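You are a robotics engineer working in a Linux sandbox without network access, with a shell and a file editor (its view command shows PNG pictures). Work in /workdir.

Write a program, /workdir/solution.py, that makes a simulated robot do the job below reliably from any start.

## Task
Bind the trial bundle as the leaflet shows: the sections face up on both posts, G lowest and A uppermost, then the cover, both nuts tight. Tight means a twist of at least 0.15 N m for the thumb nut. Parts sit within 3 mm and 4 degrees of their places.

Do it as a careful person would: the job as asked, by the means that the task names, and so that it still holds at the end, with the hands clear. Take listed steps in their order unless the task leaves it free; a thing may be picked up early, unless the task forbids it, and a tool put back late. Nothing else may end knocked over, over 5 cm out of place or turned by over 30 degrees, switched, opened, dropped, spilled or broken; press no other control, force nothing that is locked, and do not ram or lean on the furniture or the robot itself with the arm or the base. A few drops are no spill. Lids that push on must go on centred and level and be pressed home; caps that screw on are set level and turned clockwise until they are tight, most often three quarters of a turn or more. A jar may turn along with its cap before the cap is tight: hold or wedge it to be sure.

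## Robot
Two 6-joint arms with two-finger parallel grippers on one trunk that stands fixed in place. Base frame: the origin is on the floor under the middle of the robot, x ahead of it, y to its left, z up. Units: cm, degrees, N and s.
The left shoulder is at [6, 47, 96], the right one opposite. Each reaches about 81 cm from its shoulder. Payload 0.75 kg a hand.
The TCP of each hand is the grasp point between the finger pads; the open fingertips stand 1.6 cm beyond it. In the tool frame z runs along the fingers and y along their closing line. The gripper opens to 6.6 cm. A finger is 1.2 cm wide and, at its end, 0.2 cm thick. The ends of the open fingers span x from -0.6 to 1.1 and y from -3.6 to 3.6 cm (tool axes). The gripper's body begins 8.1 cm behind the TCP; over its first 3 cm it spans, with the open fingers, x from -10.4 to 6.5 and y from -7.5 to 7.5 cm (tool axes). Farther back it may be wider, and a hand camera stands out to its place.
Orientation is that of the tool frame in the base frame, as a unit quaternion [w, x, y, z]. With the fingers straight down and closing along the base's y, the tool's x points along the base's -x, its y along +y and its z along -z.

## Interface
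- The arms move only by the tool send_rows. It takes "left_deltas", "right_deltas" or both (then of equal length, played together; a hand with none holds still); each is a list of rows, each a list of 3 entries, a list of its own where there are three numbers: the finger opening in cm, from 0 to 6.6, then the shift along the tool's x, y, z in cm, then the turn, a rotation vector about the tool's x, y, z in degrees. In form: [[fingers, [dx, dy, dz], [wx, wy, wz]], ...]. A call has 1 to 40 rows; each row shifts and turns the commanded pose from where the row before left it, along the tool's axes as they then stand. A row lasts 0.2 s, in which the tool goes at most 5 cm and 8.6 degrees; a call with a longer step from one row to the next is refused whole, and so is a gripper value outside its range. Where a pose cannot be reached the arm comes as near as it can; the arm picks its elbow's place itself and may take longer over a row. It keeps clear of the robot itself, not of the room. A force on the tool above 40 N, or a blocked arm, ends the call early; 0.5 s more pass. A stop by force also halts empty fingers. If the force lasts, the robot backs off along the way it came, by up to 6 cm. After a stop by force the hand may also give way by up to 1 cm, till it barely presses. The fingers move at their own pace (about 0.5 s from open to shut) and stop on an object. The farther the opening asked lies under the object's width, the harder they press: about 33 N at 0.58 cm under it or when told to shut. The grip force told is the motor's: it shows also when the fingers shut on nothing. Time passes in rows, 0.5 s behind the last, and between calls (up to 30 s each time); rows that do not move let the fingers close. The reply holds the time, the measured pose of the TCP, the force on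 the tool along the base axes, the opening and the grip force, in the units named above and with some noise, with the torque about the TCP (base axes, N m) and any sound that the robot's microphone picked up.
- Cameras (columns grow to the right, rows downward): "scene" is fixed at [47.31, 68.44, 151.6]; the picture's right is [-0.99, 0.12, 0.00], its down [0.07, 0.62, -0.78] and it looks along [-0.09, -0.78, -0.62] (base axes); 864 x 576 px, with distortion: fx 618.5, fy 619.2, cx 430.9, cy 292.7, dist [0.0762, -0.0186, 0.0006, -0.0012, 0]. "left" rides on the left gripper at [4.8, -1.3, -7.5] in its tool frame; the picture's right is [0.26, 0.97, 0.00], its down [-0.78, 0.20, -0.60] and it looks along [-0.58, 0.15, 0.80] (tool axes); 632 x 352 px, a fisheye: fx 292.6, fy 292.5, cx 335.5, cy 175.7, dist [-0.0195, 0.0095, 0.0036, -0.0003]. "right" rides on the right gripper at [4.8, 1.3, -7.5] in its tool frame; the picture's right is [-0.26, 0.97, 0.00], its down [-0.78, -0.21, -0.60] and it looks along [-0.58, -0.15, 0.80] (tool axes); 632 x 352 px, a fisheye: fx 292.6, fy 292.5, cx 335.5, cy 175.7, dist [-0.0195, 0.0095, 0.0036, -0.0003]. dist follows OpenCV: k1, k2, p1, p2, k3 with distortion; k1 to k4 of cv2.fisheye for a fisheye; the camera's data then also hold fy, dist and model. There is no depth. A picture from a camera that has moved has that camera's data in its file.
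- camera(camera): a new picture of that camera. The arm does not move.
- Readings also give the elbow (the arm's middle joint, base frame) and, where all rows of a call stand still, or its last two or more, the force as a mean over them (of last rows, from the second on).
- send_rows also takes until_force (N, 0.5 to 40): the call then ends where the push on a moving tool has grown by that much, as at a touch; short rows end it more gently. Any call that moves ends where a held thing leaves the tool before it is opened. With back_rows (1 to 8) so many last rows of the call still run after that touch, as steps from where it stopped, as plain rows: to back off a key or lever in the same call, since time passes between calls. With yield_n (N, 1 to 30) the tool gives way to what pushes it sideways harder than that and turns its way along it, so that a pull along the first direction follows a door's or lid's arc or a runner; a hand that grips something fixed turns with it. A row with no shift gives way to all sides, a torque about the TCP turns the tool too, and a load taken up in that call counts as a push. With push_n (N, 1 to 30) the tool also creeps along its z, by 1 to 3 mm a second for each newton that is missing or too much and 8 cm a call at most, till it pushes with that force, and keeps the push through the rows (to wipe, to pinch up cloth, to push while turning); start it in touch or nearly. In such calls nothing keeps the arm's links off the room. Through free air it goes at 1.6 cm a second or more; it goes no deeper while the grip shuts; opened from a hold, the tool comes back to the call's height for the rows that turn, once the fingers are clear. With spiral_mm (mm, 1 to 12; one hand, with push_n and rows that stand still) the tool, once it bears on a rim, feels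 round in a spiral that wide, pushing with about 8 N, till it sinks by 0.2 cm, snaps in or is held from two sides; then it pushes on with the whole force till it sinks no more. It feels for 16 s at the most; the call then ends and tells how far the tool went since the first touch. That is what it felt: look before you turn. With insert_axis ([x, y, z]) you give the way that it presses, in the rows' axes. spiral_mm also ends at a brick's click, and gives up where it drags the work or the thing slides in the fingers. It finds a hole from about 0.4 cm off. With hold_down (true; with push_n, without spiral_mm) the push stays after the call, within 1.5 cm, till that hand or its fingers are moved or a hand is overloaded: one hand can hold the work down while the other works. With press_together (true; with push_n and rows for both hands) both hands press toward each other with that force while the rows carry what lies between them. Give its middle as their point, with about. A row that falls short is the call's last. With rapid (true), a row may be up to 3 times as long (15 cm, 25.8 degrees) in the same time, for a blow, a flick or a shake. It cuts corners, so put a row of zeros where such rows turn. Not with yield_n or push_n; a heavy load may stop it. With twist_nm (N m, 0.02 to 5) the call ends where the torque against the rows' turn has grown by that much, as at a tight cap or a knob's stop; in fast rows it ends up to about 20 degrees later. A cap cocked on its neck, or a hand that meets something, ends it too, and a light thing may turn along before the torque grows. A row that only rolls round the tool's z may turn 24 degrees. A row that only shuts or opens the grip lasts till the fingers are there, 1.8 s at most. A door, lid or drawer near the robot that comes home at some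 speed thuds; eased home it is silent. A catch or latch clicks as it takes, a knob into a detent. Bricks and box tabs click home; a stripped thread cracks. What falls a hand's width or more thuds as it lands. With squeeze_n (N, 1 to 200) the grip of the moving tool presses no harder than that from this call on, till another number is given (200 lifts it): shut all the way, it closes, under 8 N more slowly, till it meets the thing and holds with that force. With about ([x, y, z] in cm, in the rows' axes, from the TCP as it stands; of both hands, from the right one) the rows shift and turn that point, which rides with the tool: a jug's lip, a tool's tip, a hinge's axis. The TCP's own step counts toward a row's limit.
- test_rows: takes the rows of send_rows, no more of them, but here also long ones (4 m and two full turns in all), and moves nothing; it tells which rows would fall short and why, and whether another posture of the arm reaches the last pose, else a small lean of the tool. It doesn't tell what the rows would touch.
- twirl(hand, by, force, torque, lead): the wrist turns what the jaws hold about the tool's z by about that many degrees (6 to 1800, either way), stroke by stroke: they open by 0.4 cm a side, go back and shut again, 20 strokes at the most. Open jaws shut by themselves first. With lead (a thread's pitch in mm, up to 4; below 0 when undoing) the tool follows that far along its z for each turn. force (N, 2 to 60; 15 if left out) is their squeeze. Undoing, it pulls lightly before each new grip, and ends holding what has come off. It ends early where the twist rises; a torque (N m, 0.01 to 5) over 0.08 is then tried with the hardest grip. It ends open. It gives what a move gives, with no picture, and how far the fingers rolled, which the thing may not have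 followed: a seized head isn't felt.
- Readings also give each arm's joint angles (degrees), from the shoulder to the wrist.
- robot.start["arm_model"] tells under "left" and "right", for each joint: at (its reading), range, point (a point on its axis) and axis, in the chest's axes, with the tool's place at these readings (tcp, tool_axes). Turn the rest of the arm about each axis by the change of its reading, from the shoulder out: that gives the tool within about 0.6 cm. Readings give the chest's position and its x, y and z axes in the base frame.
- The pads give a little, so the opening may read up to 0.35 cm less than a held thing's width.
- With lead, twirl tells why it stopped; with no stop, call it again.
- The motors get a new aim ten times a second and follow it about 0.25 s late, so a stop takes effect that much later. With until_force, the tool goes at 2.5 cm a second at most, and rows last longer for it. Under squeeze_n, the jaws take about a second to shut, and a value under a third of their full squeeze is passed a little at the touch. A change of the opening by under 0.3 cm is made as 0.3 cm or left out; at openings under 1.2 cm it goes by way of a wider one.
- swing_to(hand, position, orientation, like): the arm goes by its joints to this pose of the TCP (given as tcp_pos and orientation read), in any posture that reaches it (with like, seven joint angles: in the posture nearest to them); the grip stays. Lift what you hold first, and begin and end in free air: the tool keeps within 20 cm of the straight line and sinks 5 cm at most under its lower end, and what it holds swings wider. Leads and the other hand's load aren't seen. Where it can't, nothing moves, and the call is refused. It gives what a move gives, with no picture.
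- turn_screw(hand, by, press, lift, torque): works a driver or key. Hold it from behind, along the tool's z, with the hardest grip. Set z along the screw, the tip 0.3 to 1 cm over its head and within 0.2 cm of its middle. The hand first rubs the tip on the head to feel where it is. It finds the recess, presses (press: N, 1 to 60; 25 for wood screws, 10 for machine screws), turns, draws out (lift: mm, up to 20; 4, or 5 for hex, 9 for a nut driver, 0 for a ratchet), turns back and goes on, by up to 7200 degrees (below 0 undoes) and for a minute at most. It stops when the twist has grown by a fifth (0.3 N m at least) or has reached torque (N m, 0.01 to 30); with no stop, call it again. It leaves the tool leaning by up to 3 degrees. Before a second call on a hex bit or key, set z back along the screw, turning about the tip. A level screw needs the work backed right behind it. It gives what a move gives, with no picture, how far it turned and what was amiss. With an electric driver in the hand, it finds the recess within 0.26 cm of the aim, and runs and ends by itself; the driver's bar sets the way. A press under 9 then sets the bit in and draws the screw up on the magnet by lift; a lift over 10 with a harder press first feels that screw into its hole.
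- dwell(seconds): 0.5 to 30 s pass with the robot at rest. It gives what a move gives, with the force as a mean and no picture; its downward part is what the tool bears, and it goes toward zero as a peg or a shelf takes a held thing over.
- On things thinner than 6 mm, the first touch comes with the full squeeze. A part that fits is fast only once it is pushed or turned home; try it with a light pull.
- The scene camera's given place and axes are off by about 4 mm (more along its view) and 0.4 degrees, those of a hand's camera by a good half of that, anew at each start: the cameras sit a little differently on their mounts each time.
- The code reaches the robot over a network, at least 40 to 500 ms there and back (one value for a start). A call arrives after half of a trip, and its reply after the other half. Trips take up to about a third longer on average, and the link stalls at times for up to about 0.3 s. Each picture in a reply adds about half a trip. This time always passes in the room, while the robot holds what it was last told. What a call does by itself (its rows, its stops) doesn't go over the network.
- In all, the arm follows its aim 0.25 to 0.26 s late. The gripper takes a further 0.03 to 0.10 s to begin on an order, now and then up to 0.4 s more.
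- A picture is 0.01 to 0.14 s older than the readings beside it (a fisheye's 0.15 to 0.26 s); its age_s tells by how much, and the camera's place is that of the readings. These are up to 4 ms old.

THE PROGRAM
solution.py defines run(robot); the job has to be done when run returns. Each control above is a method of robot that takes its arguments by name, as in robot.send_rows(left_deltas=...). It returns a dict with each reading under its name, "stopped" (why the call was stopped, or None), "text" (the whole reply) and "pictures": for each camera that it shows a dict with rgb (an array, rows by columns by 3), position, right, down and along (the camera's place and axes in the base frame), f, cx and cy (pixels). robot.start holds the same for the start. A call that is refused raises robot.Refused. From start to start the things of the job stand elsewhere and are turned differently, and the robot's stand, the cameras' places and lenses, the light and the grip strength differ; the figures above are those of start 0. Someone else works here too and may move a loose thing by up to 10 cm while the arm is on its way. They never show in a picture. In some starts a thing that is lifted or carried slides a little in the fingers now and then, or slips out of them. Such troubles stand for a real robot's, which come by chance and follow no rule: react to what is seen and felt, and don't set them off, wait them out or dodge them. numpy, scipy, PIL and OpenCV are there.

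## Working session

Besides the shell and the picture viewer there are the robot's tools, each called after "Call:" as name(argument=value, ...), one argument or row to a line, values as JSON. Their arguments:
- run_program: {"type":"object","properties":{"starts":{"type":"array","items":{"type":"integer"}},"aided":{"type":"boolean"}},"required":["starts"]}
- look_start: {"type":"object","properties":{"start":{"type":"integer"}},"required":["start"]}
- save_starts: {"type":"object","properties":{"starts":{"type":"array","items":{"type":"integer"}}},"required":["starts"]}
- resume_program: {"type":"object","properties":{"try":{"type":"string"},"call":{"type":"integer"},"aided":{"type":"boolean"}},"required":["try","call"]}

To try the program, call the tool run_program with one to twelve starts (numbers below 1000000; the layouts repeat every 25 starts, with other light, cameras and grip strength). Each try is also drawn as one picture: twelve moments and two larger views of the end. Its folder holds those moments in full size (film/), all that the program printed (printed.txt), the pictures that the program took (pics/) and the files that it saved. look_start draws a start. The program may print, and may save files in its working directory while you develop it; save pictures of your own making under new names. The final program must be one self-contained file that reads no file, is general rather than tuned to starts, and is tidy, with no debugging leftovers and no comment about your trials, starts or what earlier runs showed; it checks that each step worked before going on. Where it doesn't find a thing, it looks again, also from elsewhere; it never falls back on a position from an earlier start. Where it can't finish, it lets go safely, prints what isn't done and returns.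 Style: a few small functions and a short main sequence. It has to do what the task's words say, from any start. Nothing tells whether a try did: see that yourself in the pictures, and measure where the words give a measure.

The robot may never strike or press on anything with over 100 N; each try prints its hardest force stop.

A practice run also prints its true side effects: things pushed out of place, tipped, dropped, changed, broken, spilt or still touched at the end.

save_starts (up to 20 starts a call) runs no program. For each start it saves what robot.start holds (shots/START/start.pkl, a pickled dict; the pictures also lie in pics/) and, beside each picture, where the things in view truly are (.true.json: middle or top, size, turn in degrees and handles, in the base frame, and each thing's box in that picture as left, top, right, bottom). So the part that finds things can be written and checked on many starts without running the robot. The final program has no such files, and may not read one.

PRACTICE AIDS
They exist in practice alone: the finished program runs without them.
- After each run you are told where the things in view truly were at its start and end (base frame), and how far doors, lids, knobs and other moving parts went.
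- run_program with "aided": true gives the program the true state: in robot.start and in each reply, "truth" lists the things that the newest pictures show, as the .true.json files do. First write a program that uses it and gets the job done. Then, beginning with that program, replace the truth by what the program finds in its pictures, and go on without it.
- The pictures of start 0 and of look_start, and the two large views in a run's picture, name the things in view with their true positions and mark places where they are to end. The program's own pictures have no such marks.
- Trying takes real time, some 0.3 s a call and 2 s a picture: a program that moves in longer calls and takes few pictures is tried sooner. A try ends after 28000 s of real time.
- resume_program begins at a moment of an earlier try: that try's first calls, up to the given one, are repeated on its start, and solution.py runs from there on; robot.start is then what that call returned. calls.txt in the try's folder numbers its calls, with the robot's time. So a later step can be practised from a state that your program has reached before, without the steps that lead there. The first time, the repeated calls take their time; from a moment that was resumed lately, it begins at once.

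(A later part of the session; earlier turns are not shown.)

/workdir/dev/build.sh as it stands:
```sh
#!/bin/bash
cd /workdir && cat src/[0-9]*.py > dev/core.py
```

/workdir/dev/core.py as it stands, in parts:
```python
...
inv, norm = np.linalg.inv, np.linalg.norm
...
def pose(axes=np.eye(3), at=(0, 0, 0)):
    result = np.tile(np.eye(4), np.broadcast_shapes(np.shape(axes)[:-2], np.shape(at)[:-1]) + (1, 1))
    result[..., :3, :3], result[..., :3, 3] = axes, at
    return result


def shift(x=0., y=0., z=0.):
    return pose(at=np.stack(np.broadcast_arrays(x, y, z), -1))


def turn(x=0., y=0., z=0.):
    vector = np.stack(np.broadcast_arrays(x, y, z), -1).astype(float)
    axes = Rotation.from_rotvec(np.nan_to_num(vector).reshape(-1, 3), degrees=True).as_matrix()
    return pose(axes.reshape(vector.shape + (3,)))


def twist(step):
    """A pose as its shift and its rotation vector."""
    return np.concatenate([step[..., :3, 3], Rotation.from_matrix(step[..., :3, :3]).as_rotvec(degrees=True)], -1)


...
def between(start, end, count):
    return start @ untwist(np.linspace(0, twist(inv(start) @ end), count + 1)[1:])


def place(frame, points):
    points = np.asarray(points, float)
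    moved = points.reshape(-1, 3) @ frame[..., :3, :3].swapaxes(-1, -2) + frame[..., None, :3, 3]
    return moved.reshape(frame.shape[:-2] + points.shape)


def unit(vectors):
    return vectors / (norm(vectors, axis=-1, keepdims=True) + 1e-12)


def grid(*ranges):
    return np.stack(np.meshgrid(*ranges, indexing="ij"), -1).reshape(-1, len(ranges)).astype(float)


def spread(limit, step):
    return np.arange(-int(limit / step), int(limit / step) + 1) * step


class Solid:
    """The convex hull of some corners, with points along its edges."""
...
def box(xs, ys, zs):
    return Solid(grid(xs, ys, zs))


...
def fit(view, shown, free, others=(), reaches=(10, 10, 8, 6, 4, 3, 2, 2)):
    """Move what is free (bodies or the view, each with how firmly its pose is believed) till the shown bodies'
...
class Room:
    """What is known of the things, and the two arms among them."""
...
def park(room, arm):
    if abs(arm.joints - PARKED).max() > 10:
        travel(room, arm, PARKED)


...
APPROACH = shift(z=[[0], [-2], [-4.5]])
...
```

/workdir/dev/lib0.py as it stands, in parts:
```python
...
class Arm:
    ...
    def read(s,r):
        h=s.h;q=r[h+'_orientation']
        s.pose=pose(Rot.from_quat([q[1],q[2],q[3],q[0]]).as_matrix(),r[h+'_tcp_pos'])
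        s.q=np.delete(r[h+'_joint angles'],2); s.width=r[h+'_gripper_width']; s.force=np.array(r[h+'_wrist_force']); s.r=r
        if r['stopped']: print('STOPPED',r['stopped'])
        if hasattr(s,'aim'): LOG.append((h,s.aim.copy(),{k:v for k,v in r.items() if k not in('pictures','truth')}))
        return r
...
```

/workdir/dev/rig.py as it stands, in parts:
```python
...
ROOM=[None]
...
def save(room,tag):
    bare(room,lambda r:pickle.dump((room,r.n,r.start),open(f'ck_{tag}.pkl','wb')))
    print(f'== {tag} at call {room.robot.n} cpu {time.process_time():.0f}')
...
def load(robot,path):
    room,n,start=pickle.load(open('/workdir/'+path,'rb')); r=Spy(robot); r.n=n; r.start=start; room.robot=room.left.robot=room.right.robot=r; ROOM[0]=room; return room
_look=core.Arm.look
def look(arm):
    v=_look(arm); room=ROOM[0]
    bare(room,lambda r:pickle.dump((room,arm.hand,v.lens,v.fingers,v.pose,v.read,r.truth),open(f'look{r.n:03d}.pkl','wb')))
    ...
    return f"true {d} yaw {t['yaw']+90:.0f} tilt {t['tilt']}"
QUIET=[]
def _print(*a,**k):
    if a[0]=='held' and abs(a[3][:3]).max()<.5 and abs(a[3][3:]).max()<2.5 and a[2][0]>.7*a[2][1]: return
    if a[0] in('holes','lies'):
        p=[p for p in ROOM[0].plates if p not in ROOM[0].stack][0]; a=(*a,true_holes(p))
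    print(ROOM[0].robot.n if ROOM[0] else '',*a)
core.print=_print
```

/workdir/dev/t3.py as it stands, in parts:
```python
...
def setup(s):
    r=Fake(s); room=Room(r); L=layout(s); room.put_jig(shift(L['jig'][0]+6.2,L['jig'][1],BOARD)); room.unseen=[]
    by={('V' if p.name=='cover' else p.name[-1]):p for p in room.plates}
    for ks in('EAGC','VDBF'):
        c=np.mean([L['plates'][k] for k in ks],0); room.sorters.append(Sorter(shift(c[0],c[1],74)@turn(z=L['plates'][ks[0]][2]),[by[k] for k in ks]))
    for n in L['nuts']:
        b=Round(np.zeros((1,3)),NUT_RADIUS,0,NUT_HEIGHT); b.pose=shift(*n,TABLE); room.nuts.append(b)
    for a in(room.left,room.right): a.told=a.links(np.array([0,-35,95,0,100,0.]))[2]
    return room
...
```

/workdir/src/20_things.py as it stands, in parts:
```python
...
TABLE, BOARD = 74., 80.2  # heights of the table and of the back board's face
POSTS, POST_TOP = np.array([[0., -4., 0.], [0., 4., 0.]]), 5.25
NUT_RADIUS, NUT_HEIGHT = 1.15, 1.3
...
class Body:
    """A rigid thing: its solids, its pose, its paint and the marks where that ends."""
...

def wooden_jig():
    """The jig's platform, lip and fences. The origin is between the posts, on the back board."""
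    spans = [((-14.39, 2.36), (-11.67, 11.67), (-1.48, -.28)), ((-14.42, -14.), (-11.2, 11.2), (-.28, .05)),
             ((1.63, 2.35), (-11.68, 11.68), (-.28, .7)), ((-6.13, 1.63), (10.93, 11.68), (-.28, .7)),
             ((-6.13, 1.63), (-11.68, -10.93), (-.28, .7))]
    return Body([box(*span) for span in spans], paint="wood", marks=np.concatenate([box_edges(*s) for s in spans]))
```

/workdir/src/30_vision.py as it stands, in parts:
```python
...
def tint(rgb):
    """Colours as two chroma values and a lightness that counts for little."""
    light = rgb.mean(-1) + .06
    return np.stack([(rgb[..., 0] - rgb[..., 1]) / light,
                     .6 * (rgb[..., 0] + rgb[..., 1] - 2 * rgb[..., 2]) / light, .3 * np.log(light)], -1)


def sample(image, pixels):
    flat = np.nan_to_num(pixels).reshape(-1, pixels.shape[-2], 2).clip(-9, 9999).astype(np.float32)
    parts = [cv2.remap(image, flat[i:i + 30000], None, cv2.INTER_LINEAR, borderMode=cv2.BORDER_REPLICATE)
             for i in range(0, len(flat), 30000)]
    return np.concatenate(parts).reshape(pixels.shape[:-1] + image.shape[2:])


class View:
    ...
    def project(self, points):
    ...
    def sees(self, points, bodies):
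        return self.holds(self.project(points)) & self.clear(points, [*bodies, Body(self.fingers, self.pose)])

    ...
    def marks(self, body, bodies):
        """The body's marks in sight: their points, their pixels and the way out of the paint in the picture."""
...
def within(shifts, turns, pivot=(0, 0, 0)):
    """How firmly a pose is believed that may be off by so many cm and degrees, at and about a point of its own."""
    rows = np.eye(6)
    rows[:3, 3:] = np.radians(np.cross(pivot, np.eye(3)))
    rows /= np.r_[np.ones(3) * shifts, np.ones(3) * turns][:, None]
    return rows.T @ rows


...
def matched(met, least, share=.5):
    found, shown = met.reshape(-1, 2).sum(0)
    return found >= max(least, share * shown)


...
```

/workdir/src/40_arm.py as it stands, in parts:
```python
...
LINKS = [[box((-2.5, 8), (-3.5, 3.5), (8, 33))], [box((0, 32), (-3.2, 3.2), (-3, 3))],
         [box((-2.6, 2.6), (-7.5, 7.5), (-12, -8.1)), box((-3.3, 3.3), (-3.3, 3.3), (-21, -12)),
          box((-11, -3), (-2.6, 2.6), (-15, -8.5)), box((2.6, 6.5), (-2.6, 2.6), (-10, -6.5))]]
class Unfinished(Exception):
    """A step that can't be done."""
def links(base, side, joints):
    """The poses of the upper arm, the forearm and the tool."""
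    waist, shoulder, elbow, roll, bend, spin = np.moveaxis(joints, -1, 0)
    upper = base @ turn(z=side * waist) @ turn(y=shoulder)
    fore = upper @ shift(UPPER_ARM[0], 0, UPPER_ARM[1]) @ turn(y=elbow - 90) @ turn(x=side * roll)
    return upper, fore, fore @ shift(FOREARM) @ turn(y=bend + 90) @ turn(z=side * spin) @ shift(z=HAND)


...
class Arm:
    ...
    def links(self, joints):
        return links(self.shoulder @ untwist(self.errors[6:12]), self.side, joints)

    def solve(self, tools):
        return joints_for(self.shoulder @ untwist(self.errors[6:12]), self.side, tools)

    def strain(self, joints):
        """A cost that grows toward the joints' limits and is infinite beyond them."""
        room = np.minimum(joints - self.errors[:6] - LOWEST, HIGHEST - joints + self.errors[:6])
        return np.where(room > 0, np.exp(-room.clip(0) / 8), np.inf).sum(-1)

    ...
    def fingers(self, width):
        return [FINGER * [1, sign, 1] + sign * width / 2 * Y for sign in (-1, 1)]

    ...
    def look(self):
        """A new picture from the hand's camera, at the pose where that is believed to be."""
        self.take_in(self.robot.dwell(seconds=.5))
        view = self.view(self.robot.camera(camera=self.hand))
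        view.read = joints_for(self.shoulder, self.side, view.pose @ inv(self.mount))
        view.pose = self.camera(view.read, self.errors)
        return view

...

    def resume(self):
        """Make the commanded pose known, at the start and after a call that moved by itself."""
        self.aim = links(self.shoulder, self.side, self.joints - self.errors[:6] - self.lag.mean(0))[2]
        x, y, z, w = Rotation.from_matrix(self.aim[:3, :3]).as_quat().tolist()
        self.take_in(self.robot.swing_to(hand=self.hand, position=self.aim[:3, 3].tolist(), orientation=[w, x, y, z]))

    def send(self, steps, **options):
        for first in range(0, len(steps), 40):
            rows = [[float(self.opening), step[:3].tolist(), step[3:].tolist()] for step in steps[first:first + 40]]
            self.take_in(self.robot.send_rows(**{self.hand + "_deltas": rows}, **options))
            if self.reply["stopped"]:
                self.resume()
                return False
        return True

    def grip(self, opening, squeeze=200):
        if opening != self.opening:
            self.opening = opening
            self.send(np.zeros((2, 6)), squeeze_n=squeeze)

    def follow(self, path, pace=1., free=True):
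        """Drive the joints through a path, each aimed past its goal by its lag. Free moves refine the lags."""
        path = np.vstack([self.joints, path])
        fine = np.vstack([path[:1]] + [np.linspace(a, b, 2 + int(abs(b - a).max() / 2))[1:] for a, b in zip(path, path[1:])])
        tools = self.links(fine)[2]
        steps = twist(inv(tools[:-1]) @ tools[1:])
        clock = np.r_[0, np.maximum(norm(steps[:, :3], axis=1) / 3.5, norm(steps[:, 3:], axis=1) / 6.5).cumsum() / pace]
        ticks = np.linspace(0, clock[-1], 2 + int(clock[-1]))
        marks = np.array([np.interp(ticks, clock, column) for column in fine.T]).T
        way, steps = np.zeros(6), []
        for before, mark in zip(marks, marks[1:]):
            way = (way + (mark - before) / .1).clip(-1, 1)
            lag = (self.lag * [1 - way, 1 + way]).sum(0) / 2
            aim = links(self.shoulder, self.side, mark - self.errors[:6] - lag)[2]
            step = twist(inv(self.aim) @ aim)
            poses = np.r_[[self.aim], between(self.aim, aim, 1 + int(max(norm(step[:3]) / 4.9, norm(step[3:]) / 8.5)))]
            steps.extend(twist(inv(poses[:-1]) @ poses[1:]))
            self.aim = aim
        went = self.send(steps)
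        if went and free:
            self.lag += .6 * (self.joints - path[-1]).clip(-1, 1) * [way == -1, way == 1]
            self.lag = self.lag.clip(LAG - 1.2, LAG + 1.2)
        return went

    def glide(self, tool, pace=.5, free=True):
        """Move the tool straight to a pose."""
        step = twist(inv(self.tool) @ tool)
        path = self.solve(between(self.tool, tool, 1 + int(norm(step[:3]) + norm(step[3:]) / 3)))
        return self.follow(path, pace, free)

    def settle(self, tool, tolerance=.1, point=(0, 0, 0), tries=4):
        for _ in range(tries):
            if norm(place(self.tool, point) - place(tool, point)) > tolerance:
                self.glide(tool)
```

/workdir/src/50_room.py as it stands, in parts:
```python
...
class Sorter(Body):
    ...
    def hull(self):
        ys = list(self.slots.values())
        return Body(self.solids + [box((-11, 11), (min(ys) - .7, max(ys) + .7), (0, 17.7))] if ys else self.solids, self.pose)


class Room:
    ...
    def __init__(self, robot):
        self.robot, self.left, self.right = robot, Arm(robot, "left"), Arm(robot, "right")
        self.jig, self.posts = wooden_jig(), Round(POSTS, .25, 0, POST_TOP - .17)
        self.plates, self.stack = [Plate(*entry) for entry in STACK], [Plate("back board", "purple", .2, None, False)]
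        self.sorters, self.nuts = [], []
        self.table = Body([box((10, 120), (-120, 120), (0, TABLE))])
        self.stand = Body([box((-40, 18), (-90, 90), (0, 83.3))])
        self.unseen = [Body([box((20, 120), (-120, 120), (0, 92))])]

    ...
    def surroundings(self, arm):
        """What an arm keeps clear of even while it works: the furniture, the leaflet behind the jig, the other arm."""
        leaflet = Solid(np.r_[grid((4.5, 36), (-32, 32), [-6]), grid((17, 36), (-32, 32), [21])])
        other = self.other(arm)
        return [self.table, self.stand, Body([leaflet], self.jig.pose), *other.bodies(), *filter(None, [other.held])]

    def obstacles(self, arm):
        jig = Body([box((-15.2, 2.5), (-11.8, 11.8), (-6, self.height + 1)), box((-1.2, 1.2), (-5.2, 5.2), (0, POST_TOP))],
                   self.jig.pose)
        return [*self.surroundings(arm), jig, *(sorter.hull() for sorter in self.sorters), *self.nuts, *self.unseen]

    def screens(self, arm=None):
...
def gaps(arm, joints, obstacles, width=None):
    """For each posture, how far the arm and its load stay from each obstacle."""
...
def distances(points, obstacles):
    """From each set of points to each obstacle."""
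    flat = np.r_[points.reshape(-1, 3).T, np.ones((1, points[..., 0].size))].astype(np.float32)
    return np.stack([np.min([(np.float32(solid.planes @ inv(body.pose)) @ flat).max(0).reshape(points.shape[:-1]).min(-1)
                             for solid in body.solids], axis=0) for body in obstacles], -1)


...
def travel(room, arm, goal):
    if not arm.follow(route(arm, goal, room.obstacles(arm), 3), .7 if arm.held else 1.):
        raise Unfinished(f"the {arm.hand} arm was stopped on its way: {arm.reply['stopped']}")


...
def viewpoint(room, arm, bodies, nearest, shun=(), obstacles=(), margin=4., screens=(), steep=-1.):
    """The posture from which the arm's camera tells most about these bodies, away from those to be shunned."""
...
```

View /workdir/view/m.png

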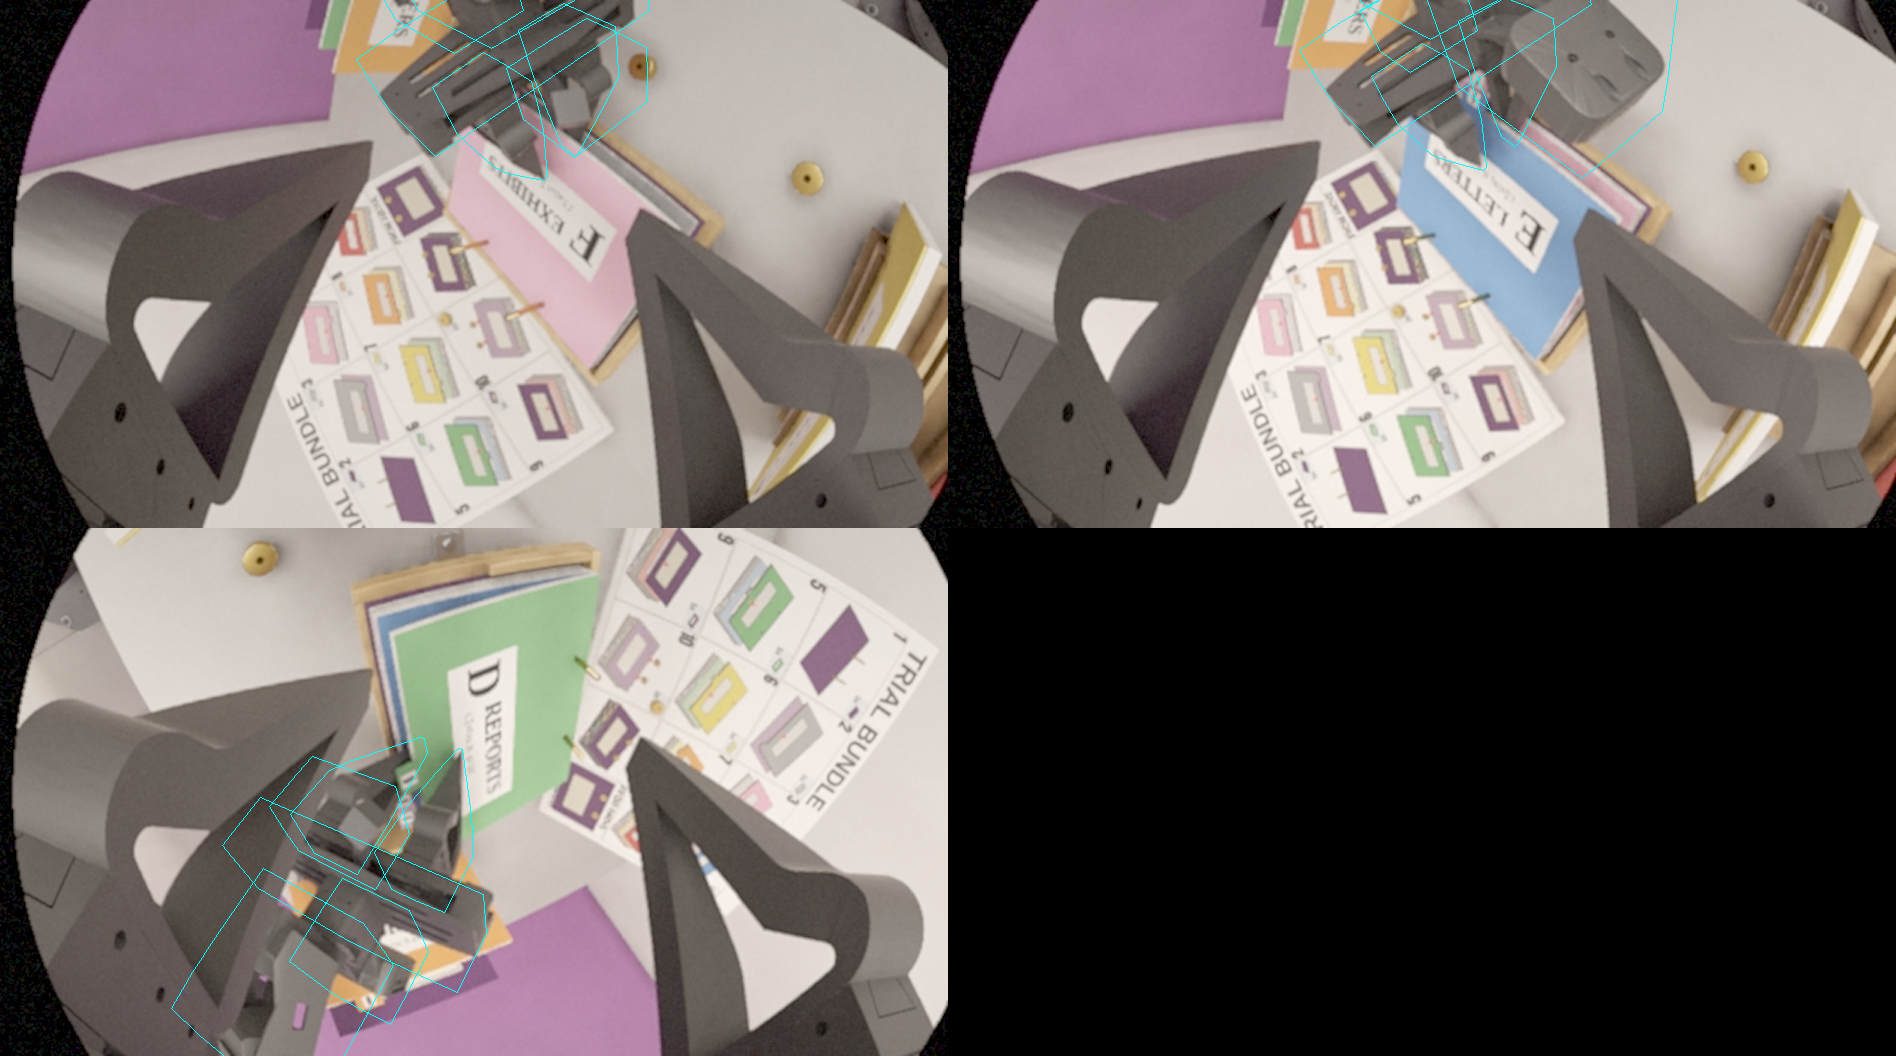

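View /workdir/view/m2.png

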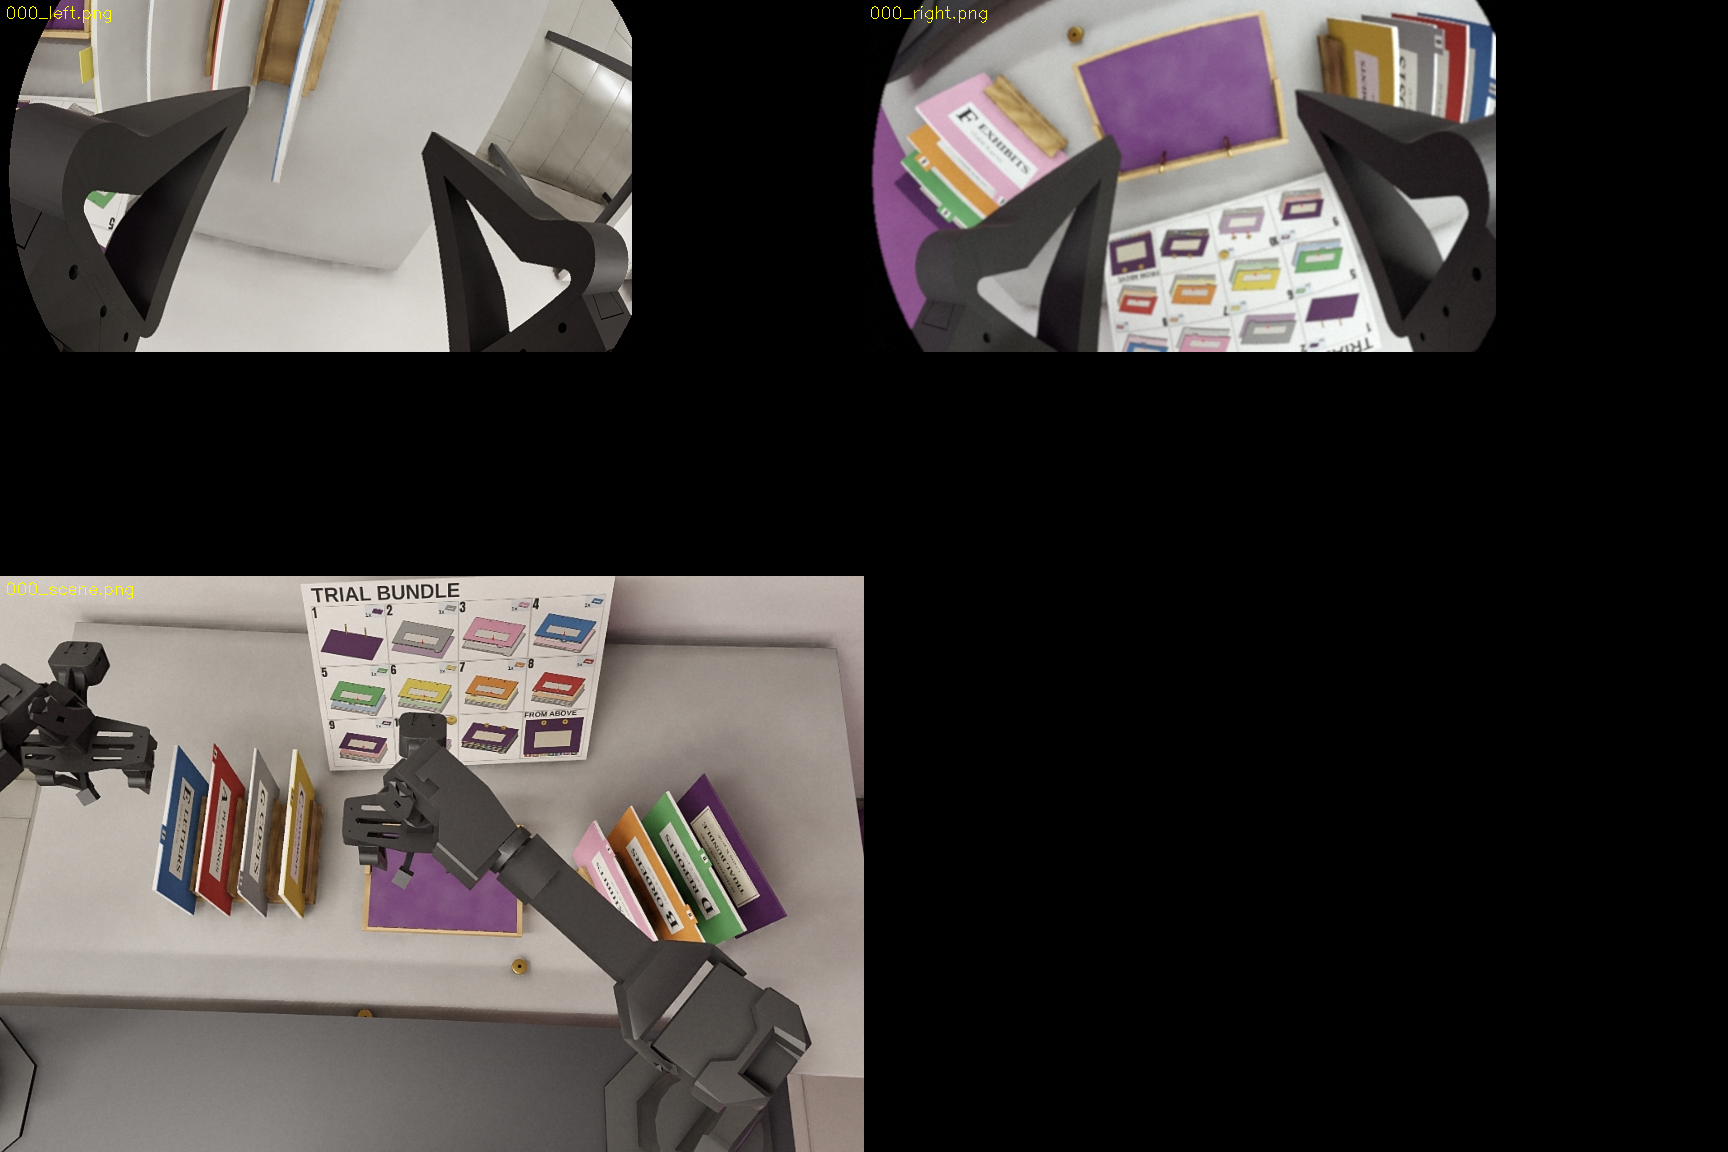

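```bash
cd /workdir; python - <<'EOF'
import re
def sub(f,a,b):
    s=open(f).read(); assert s.count(a)==1,(f,a,s.count(a)); open(f,'w').write(s.replace(a,b))
sub('src/20_things.py','''def wooden_jig():''','''class Nut(Round):
    """A thumb nut. The origin is in the middle of its underside."""

    def __init__(self, frame):
        super().__init__(np.zeros((1, 3)), NUT_RADIUS, 0, NUT_HEIGHT)
        self.pose = frame


def wooden_jig():''')
sub('src/40_arm.py','''    def resume(self):
        """Make the commanded pose known, at the start and after a call that moved by itself."""
        self.aim = links(self.shoulder, self.side, self.joints - self.errors[:6] - self.lag.mean(0))[2]
''','''    def aim_for(self, joints, way=0):
        """The pose to command for these joints, when each comes down (-1), comes up (1) or rests (0)."""
        lag = (self.lag[0] * (1 - way) + self.lag[1] * (1 + way)) / 2
        return links(self.shoulder, self.side, joints - self.errors[:6] - lag)[2]

    def resume(self):
        """Make the commanded pose known, at the start and after a call that was stopped."""
        self.aim = self.aim_for(self.joints)
''')
sub('src/40_arm.py','''    def send(self, steps, **options):
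        for first''','''    def send(self, aims, **options):
        poses = [self.aim]
        for aim in aims:
            step = twist(inv(poses[-1]) @ aim)
            poses.extend(between(poses[-1], aim, 1 + int(max(norm(step[:3]) / 4.9, norm(step[3:]) / 8.5))))
        steps, self.aim = twist(inv(poses[:-1]) @ poses[1:]), poses[-1]
        for first''')
sub('src/40_arm.py','self.send(np.zeros((2, 6)), squeeze_n=squeeze)','self.send([self.aim_for(self.joints)] * 2, squeeze_n=squeeze)')
sub('src/40_arm.py','def follow(self, path, pace=1., free=True):','def follow(self, path, pace=1., free=True, **options):')
s=open('src/40_arm.py').read()
a=s.index('        way, steps = np.zeros(6), []'); b=s.index('        if went and free:')
s=s[:a]+'''        way, aims = np.zeros(6), []
        for before, mark in zip(marks, marks[1:]):
            way = (.8 * way + (mark - before) / .1).clip(-1, 1)
            aims.append(self.aim_for(mark, way))
        went = self.send(aims, **options)
'''+s[b:]
open('src/40_arm.py','w').write(s)
sub('src/50_room.py','box((-40, 18), (-90, 90), (0, 83.3))','box((-40, 18), (-90, 90), (78, 83.3))')
sub('src/50_room.py','''    def obstacles(self, arm):
        jig = Body([box((-15.2, 2.5), (-11.8, 11.8), (-6, self.height + 1)), box((-1.2, 1.2), (-5.2, 5.2), (0, POST_TOP))],
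                   self.jig.pose)
        return [*self.surroundings(arm), jig, *(sorter.hull() for sorter in self.sorters), *self.nuts, *self.unseen]
''','''    def bundle(self):
        """The jig on its runners, with all that lies on it."""
        pile = np.r_[grid((-13.9, 1.6), (-10.9, 10.9), (-1, self.height)), grid([-15.1], (-10.5, -7.5), [0]),
                     grid([-15.1], (7.5, 10.5), [max(0, self.height - .2)])]
        return Body([box((-12, 1), (-9.7, 9.7), (-6.2, -1.5)), box((-14.4, 2.4), (-11.7, 11.7), (-1.5, .7)), Solid(pile),
                     box((-.3, .3), (-4.3, 4.3), (0, POST_TOP))], self.jig.pose)

    def obstacles(self, arm):
        sorters = [sorter.hull() for sorter in self.sorters]
        return [*self.surroundings(arm), self.bundle(), *sorters, *self.bound, *self.unseen]
''')
sub('src/50_room.py','self.sorters, self.nuts = [], []','self.sorters, self.bound = [], []')
EOF
cat > src/80_nuts.py <<'EOF'
# ---------------------------------------------------------------- the nuts

NUT_OPENING = 3.5
LOOKOUTS = [[(-20, -14), (-19, 0), (-20, 14)], [(-14, -16), (-6, -16), (1, -16)], [(-14, 16), (-6, 16), (1, 16)],
            [(-16, -8), (-16, 0), (-16, 8)], [(-28, -12), (-28, 0), (-28, 12)], [(-25, -25), (-10, -25)], [(-25, 25), (-10, 25)]]


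def pinch(yaw, tilt, roll=0.):
    """The tool on a standing nut, turned about the nut's axis and leaning, with its tips just off the ground."""
    lean = np.radians(tilt)
    height = .25 + .55 * np.cos(lean) + .7 * abs(np.sin(lean)) + abs(roll) / 50
    return shift(z=height) @ turn(z=yaw) @ turn(x=roll) @ turn(y=180 + tilt) @ shift(z=-1.05)


def effort(arm, joints):
    """A cost for fine work, which a stretched arm does badly."""
    return arm.strain(joints) + ((52 - joints[..., 2]) / 14).clip(0) ** 2


def room_around(room, tools):
    """How far the right hand at these poses stays from all but the ground under its fingertips."""
    arm = room.right
    joints = arm.solve(tools).reshape(-1, 6)
    bundle, others = room.bundle(), [body for body in room.obstacles(arm) if body is not room.table and body.pose is not room.jig.pose]
    hand = np.concatenate([solid.points for solid in LINKS[2] + [Solid(finger) for finger in arm.fingers(NUT_OPENING)]])
    upper = place(tools.reshape(-1, 4, 4), hand[hand[:, 2] < -2])
    return np.minimum(gaps(arm, joints, others, NUT_OPENING).min(-1), distances(upper, [room.table, bundle]).min(-1)).reshape(tools.shape[:-2])


def spot_nuts(room, view, level):
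    """Nuts at the places where the picture shows small brass discs standing at that height."""
    xs, ys = np.arange(-38, 9, .25), spread(38, .25)
    points = place(room.jig.pose, grid(xs, ys, [level - BOARD + .8]))
    screens = [room.bundle(), *room.sorters, *room.surroundings(room.right), *room.bound]
    brass = sample(((view.tint[..., 1] - .15) / .3).clip(0, 1), view.project(points.reshape(len(xs), len(ys), 3)))
    brass *= view.sees(points, screens).reshape(brass.shape)
    radii = norm(grid(*[spread(2.5, .25)] * 2), axis=1).reshape(21, 21)
    disc, rim = radii < 1, (radii > 1.9) & (radii < 2.5)
    score = cv2.filter2D(brass, -1, disc / disc.sum() - 2 * rim / rim.sum())
    peaks = np.flatnonzero((score == cv2.dilate(score, np.ones((13, 13)))) & (score > .3))
    return [Nut(shift(x, y, level)) for x, y, _ in points[peaks[np.argsort(-score.flat[peaks])]]]


def see_nut(room, view, nut, doubt, reaches=(8, 8, 6, 4, 3, 2, 2)):
    met = fit(view, [nut], {nut: doubt}, [room.bundle(), room.stand, *room.sorters], reaches)
    print("nut", met[0], nut.pose[:3, 3], twist(nut.pose)[3:])
    return matched(met, 18, .55)


def nuts_in(room, view):
    """The loose nuts that a picture shows on the table or on the cover."""
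    spots = [nut for level in (TABLE, BOARD + room.height) for nut in spot_nuts(room, view, level)[:4]
             if (level == TABLE) == (distances(nut.pose[None, None, :3, 3], [room.bundle()])[0, 0] > .1)]
    return [nut for nut in spots if see_nut(room, view, nut, within((.6, .6, .15), .5))]


def find_nut(room):
    arm, tried = room.right, []
    arm.grip(6.6)
    for spots in LOOKOUTS * 2:
        ghosts = [Nut(room.jig.pose @ shift(x, y, TABLE - BOARD)) for x, y in spots]
        tried.append(viewpoint(room, arm, ghosts, 24, tried, screens=[room.bundle(), room.stand, *room.sorters]))
        travel(room, arm, tried[-1])
        if nuts := nuts_in(room, arm.look()):
            return nuts[0]
    raise Unfinished("a nut is not found")


def placings(room, tools, frame):
    """For each way of holding a nut: the best turn at which to bring it to that frame, and what this costs."""
    frames = frame @ turn(z=np.arange(0, 360, 15))
    joints = room.right.solve(frames[:, None] @ tools)
    costs = effort(room.right, joints) + abs(joints[..., 5]) / 300
    return frames[costs.argmin(0)], costs.min(0)


def plan_pinch(room, nut, post):
    """The pose of the tool on a loose nut that leaves most room and, if it can, also suits the post."""
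    random = np.random.default_rng(0)
    cases = random.uniform([0, -50, -20], [360, 50, 20], (1500, 3)) * np.c_[np.ones((1500, 2)), random.random(1500) ** 4]
    for scale in 6, 3, 1.5, 0:
        tools = pinch(*cases.T)
        poses = nut.pose @ tools @ APPROACH
        clear = room_around(room, poses).min(0)
        costs = (effort(room.right, room.right.solve(poses)).max(0) + 2 * (1.8 - clear).clip(0) ** 2 + abs(cases[:, 2]) / 8
                 + abs(cases[:, 1]) / 60 + placings(room, tools, post)[1].clip(0, 1.5))
        best = np.argsort(costs)[:30]
        cases = np.r_[cases[best], cases[best].repeat(10, 0) + random.normal(0, scale, (300, 3))].clip([-99, -52, -22], [460, 52, 22])
    print("pinch", cases[0], clear[best[0]], costs[best[0]], room.right.solve(poses[0, best[0]]))
    if np.isinf(costs.min()) or clear[best[0]] < 0:
        raise Unfinished("the right hand can't get at a nut")
    return tools[best[0]]


def pick_nut(room, nut, post):
    """Take a nut up; tell whether it was still there and is now held."""
    arm, tool = room.right, plan_pinch(room, nut, post)
    travel(room, arm, arm.solve(nut.pose @ tool @ APPROACH[-1]))
    arm.grip(NUT_OPENING)
    near = [seen for seen in nuts_in(room, arm.look()) if norm(seen.pose[:3, 3] - nut.pose[:3, 3]) < 1.5]
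    if not near:
        return False
    nut.pose = shift(*near[0].pose[:3, 3])
    arm.glide(nut.pose @ tool @ shift(z=-1.2))
    see_nut(room, arm.look(), nut, within(.2, .5))
    arm.glide(nut.pose @ tool, .2)
    arm.settle(nut.pose @ tool, .15)
    arm.grip(0)
    print("grip", arm.width, twist(inv(nut.pose @ tool) @ arm.tool))
    if abs(arm.width - 2 * NUT_RADIUS) < .4:
        see_nut(room, arm.look(), nut, within((.3, .3, .15), 3))
        arm.held, arm.in_hand = nut, inv(arm.tool) @ nut.pose
    arm.glide(shift(z=.5) @ arm.tool @ APPROACH[-1], .4)
    return arm.held is nut


def sight_post(room, post):
    """The pose of a post's tip as the right arm has to aim at it, from its own camera; also how the nut lies in the hand."""
    arm, top = room.right, room.stack[-1]
    view, posts = arm.look(), copy(room.posts)
    believed = view.pose
    if arm.held:
        see_nut(room, view, arm.held, within(.2, (5, 5, .1), .7 * Z))
        arm.in_hand = inv(arm.tool) @ arm.held.pose
    cover, others = copy(top), [*filter(None, [arm.held]), *room.bound]
    if arm.held:
        others[0] = Nut(arm.held.pose)
    free = {view: within(.5, 1, place(inv(view.pose), post[:3, 3])), cover: within((.1, .1, .03), .3), posts: within((.1, .1, .01), .2)}
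    met = fit(view, [cover, posts, room.jig], free, others, (14, 14, 10, 8, 6, 4, 3, 2))
    seen = shift(*place(believed @ inv(view.pose) @ posts.pose @ inv(room.posts.pose), post[:3, 3]))
    print("post", met.ravel(), seen[:3, 3] - post[:3, 3], twist(inv(believed) @ view.pose))
    return seen


def seat_nut(room, post):
    """Put the held nut on a post by sight."""
    arm = room.right
    frame = placings(room, inv(arm.in_hand)[None], post)[0][0]
    turned = pose(frame[:3, :3])
    back = unit((frame @ inv(arm.in_hand))[:3, 0] * [1, 1, 0])
    travel(room, arm, arm.solve(shift(z=4) @ frame @ inv(arm.in_hand)))
    arm.glide(shift(*(1.2 * Z - 1.2 * back)) @ frame @ inv(arm.in_hand))
    tip = sight_post(room, post)

    def tool_at(height, x=0., y=0.):
        return shift(x, y, height) @ tip @ turned @ inv(arm.in_hand)

    arm.glide(tool_at(.5), .25)
    arm.settle(tool_at(.5), .07, arm.in_hand[:3, 3])
    print("over", arm.held.pose[:3, 3] - tip[:3, 3], arm.joints)
    sweep = .1
    path = [tool_at(.2 - i / 30, sweep * np.cos(i * np.pi / 4), sweep * np.sin(i * np.pi / 4)) for i in range(17)]
    arm.follow(arm.solve(np.array([*path, tool_at(-.8)])), .06, False)
    print("down", arm.held.pose[:3, 3] - tip[:3, 3])
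    seen = sight_post(room, post)
    print("seat", arm.held.pose[:3, 3] - seen[:3, 3])
    nut, arm.held = arm.held, None
    arm.grip(NUT_OPENING)
    arm.glide(shift(z=4) @ arm.tool)
    return nut


def plan_strokes(room, foot):
    """The lean of the tool, and its turns from first to last, of the longest clockwise stroke on a post."""
    arm, yaws, best = room.right, np.arange(720, 0, -5), (0,)
    for tilt in np.arange(0, -45, -4):
        tools = foot @ pinch(yaws, tilt)
        joints = arm.solve(tools)
        good = (effort(arm, joints) < .5) & (room_around(room, tools) > 1.2)
        for run in np.split(np.arange(len(yaws)), np.flatnonzero(np.diff(good)) + 1):
            if good[run[0]] and min(len(run), 60) + tilt / 5 > best[0]:
                best = min(len(run), 60) + tilt / 5, tilt, yaws[run[:60]]
    if not best[0]:
        raise Unfinished("the right hand can't turn a nut on its post")
    print("strokes", best[1], best[2][[0, -1]])
    return best[1:]
EOF
dev/build.sh; sed -i 's/room.nuts.append(b)/room.nuts=getattr(room,"nuts",[])+[Nut(b.pose)]/' dev/t3.py
cat > dev/n5.py <<'EOF'
import os; os.environ['OMP_NUM_THREADS']=os.environ['OPENBLAS_NUM_THREADS']='1'
from t3 import *
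out=[]
core.print=lambda *a:out.append(a)
for s in eval(sys.argv[1]):
    room=setup(s); room.stack+=room.plates; t=time.time(); line=f'{s}'
    for so in room.sorters: so.slots={}
    for n,y in zip(room.nuts,(-4,4)):
        post=room.jig.pose@shift(0,y,POST_TOP)
        try:
            tool=plan_pinch(room,n,post); a=out[-1]
        except Unfinished: a=out[-1]; tool=None
        line+=f" | t{a[1][1]:.0f} r{a[1][2]:.0f} clear {a[2]:.1f} e{a[4][2]:.0f}"
        if tool is not None: line+=f" seat {placings(room,tool[None],post)[1][0]:.1f}"
        try:
            tilt,yaws=plan_strokes(room,room.jig.pose@shift(0,y,room.height)); line+=f" stroke {tilt} {yaws[0]-yaws[-1]}"
        except Unfinished: line+=' NOSTROKE'
    print(line,f'{time.time()-t:.0f}s',flush=True)
EOF
cd dev; python n5.py 'range(0,13)' > /tmp/a.txt 2>&1 & cd /workdir/dev; python n5.py 'range(13,25)' > /tmp/b.txt 2>&1; wait; cat /tmp/a.txt /tmp/b.txt
```

```text
0 | t-16 r-0 clear 1.4 e68 seat 0.6 stroke -36 115 | t-33 r0 clear 2.9 e104 seat 0.1 stroke -40 75 1s
1 | t-24 r0 clear 1.7 e111 seat 0.1 stroke 0 295 | t-30 r-0 clear 1.8 e134 seat 0.1 stroke 0 295 1s
2 | t-21 r-0 clear 1.7 e90 seat 0.0 stroke -24 155 | t-18 r-0 clear 2.0 e110 seat 0.1 stroke -40 130 1s
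3 | t-7 r0 clear 1.7 e116 seat 0.1 stroke 0 295 | t-15 r17 clear 0.6 e42 seat 0.1 stroke -32 135 1s
4 | t-17 r0 clear 1.7 e102 seat 0.0 stroke 0 295 | t-13 r-0 clear 1.9 e130 seat 0.0 stroke 0 295 1s
5 | t1 r-0 clear 1.8 e101 seat 0.0 stroke 0 295 | t-14 r0 clear 1.4 e128 seat 0.0 stroke 0 295 1s
6 | t-20 r0 clear 1.7 e122 seat 0.1 stroke 0 295 | t-30 r0 clear 1.7 e140 seat 0.1 stroke 0 295 1s
7 | t-16 r0 clear 1.5 e134 seat 0.0 stroke 0 295 | t-16 r-0 clear 1.5 e125 seat 0.0 stroke 0 295 1s
8 | t-16 r0 clear 1.7 e111 seat 0.0 stroke 0 295 | t-13 r0 clear 2.4 e90 seat 0.1 stroke -32 135 1s
9 | t-31 r-17 clear -0.6 e43 stroke -24 155 | t-18 r0 clear 3.6 e115 seat 0.1 stroke -40 130 1s
10 | t-14 r-0 clear 1.7 e105 seat 0.0 stroke 0 295 | t-13 r-0 clear 1.8 e97 seat 0.0 stroke 0 295 1s
11 | t-20 r-0 clear 1.8 e97 seat 0.1 stroke -24 155 | t-51 r-0 clear 0.8 e108 seat 0.4 stroke -40 130 1s
12 | t-7 r3 clear 1.1 e140 seat 0.0 stroke 0 295 | t-24 r0 clear 0.3 e87 seat 0.1 stroke 0 295 1s
13 | t-11 r-0 clear 1.8 e88 seat 0.1 stroke -24 150 | t-22 r-0 clear 2.0 e120 seat 0.1 stroke -36 110 1s
14 | t-35 r-0 clear 1.7 e119 seat 0.3 stroke 0 295 | t-11 r-0 clear 1.7 e126 seat 0.0 stroke 0 295 1s
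15 | t-11 r-0 clear 1.7 e118 seat 0.0 stroke 0 295 | t-20 r0 clear 1.8 e81 seat 0.0 stroke 0 295 1s
16 | t-6 r0 clear 1.3 e122 seat 0.0 stroke 0 295 | t-12 r-0 clear 1.9 e99 seat 0.0 stroke 0 295 1s
17 | t-11 r-0 clear 1.6 e116 seat 0.0 stroke 0 295 | t-19 r-0 clear 1.8 e128 seat 0.0 stroke 0 295 1s
18 | t-15 r17 clear 0.5 e45 seat 0.0 stroke 0 295 | t-14 r0 clear 2.0 e87 seat 0.1 stroke -32 135 1s
19 | t-6 r-0 clear 1.5 e54 seat 0.2 stroke -24 155 | t-18 r-0 clear 1.9 e73 seat 0.1 stroke -40 130 1s
20 | t4 r-0 clear 0.0 e107 seat 0.0 stroke 0 295 | t-14 r0 clear 1.7 e121 seat 0.0 stroke 0 295 1s
21 | t-16 r-0 clear 1.7 e113 seat 0.0 stroke 0 295 | t-13 r-0 clear 1.7 e90 seat 0.0 stroke 0 295 1s
22 | t-13 r2 clear 1.3 e48 seat 0.0 stroke 0 295 | t-16 r-0 clear 1.7 e106 seat 0.0 stroke 0 295 1s
23 | t-4 r0 clear 2.1 e124 seat 0.1 stroke 0 295 | t-17 r0 clear 1.8 e104 seat 0.1 stroke -32 135 1s
24 | t-9 r-0 clear 1.8 e146 seat 0.0 stroke 0 295 | t-10 r-0 clear 2.0 e138 seat 0.0 stroke 0 295 1s
```

```bash
cd /workdir; python - <<'EOF'
def sub(f,a,b):
    s=open(f).read(); assert s.count(a)==1,(f,a,s.count(a)); open(f,'w').write(s.replace(a,b))
sub('src/40_arm.py','''                self.resume()
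                return False''','''                self.aim = self.told
                return False''')
sub('dev/rig.py',"ROOM[0]=room; return room\n_look","ROOM[0]=room\n    room.stand=Room(r).stand; room.__dict__.setdefault('bound',[])\n    return room\n_look")
sub('dev/rig.py',"    print(ROOM[0].robot.n if","    if a[0] in('nut','over','down','seat','stroke'): a=(*a,true_nuts())\n    print(ROOM[0].robot.n if")
sub('dev/rig.py',"QUIET=[]","""def true_nuts():
    return ' '.join(f"T{t['centre'][:2]}{t['foot_top_z']} y{t['yaw']:.0f} t{t['tilt']}" for t in (ROOM[0].robot.truth if ROOM[0] else None) or [] if t['name'].startswith('thumb') and norm(np.array(t['centre'])-ROOM[0].right.tool[:3,3])<7)""")
EOF
cat >> src/80_nuts.py <<'EOF'


def screw_down(room, nut, post):
    """Turn a nut clockwise, stroke by stroke, till it is tight."""
    arm, foot = room.right, shift(z=room.height - POST_TOP) @ post
    tilt, yaws = plan_strokes(room, foot)
    travel(room, arm, arm.solve(shift(z=4) @ foot @ pinch(yaws[0], tilt)))
    arm.glide(shift(z=1) @ foot @ pinch(yaws[0], tilt))
    foot = shift(z=room.height - POST_TOP) @ sight_post(room, post)
    tools, turned = foot @ pinch(yaws, tilt), 0
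    while turned < 3600:
        arm.glide(tools[0], .3)
        arm.settle(tools[0], .2)
        off = arm.tool[:3, 3] - tools[0, :3, 3]
        arm.grip(0, 15)
        went = arm.follow(arm.solve(tools[1:]), free=False, twist_nm=.25)
        reached = norm(twist(inv(arm.tool) @ tools)[:, 3:], axis=1).argmin()
        turned += yaws[0] - yaws[reached]
        r = arm.reply
        arm.look()
        print("stroke", turned, off, arm.tool[:3, 3] - tools[reached, :3, 3], arm.width, r["right_wrist_force"], r["right_torque"][2])
        if not went:
            return tools, reached
        arm.grip(NUT_OPENING)
        arm.follow(arm.solve(shift(z=.5) @ tools[reached::-1]))
EOF
dev/build.sh; cat > solution.py <<'EOF'
import sys; sys.path.insert(0,'/workdir/dev')
from rig import *
def run(robot):
    room=load(robot,'runs/015_start2/ck_r.pkl'); arm=room.right
    try:
        park(room,room.left)
        post=room.jig.pose@shift(0,-4,POST_TOP)
        nut=find_nut(room)
        print(pick_nut(room,nut,post)); save(room,'picked')
        nut=seat_nut(room,post); save(room,'seated')
        tools,reached=screw_down(room,nut,post); print(arm.reply['stopped']); save(room,'tight')
    except Exception: traceback.print_exc(file=sys.stdout)
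EOF
```

```text
(no output)
```

Call:
resume_program(
  try="runs/015_start2",
  call=427,
  aided=true,
)

```text
start 2: the program ran to its end; ended at 739 s after 5 calls; force stops 0; side effects: none; picture: runs/019_start2/film.png
truly, at the start (base frame, cm): costs section middle [45.7, 8.5, 83.5], turned -164.0 degrees; exhibits section middle [41.9, -36.2, 83.5], turned -11.0 degrees; letters section middle [42.6, 19.1, 83.5], turned -164.0 degrees; reports section middle [39.7, -47.0, 83.5], turned -11.0 degrees; statements section middle [47.2, 3.2, 83.5], turned -164.0 degrees; orders section middle [40.8, -41.6, 83.5], turned -11.0 degrees; pleadings section middle [44.2, 13.8, 83.5], turned -164.0 degrees; front cover middle [38.6, -52.4, 83.1], turned -11.0 degrees; thumb nut middle [40.4, -6.1, 74.6], turned -70.0 degrees; thumb nut middle [40.5, -21.3, 74.6], turned -74.0 degrees; back board middle [53.5, -20.0, 82.7], turned -90.0 degrees; paper sorter middle [44.9, 11.2, 76.5], turned -74.0 degrees; paper sorter middle [40.3, -44.3, 76.5], turned -101.0 degrees
truly, at the end (base frame, cm): costs section middle [52.7, -20.1, 80.5], turned -90.0 degrees; exhibits section middle [52.7, -20.1, 81.0], turned -90.0 degrees; letters section middle [52.7, -20.0, 81.6], turned -90.0 degrees; reports section middle [52.7, -20.0, 82.2], turned -90.0 degrees; statements section middle [52.6, -20.0, 82.8], turned -90.0 degrees; orders section middle [52.7, -20.0, 83.4], turned -90.0 degrees; pleadings section middle [52.7, -20.0, 83.8], turned -90.0 degrees; front cover middle [53.4, -20.1, 84.2], turned -90.0 degrees; thumb nut middle [40.4, -6.1, 74.6], turned -70.0 degrees; thumb nut middle [40.5, -21.3, 74.6], turned -74.0 degrees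; back board middle [53.4, -20.0, 82.7], turned -90.0 degrees; paper sorter middle [44.6, 11.7, 76.5], turned -75.0 degrees; paper sorter middle [40.3, -44.3, 76.5], turned -101.0 degrees; leaflet middle [77.0, -27.4, 87.3], turned -100.0 degrees
432 nut [31 47] [ 40.19 -20.38  73.97] [-0.01  0.    0.  ] 
432 nut [31 47] [ 40.19 -20.37  73.98] [-0. -0. -0.] 
432 nut [39 47] [40.11 -5.28 74.  ] [-0.01 -0.01 -0.  ] 
432 pinch [339.99 -16.    -0.08] 1.7412167 0.4011811026630313 [ 43.57  31.73 108.89 -25.57  34.9   84.11]
Traceback (most recent call last):
  File "solution.py", line 9, in run
    print(pick_nut(room,nut,post)); save(room,'picked')
          ~~~~~~~~^^^^^^^^^^^^^^^
  File "/workdir/dev/core.py", line 1212, in pick_nut
    travel(room, arm, arm.solve(nut.pose @ tool @ APPROACH[-1]))
    ~~~~~~^^^^^^^^^^^^^^^^^^^^^^^^^^^^^^^^^^^^^^^^^^^^^^^^^^^^^^
  File "/workdir/dev/core.py", line 698, in travel
    if not arm.follow(route(arm, goal, room.obstacles(arm), 3), .7 if arm.held else 1.):
                      ~~~~~^^^^^^^^^^^^^^^^^^^^^^^^^^^^^^^^^^^
  File "/workdir/dev/core.py", line 661, in route
    ends, random = np.array([arm.joints, goal]), np.random.default_rng(int(9 * margin))
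                   ~~~~~~~~^^^^^^^^^^^^^^^^^^^^
ValueError: setting an array element with a sequence. The requested array has an inhomogeneous shape after 1 dimensions. The detected shape was (2,) + inhomogeneous part.
```

```bash
cd /workdir; sed -i 's/APPROACH\[-1\]/APPROACH[-1, 0]/g' src/80_nuts.py; dev/build.sh
```

```text
(no output)
```

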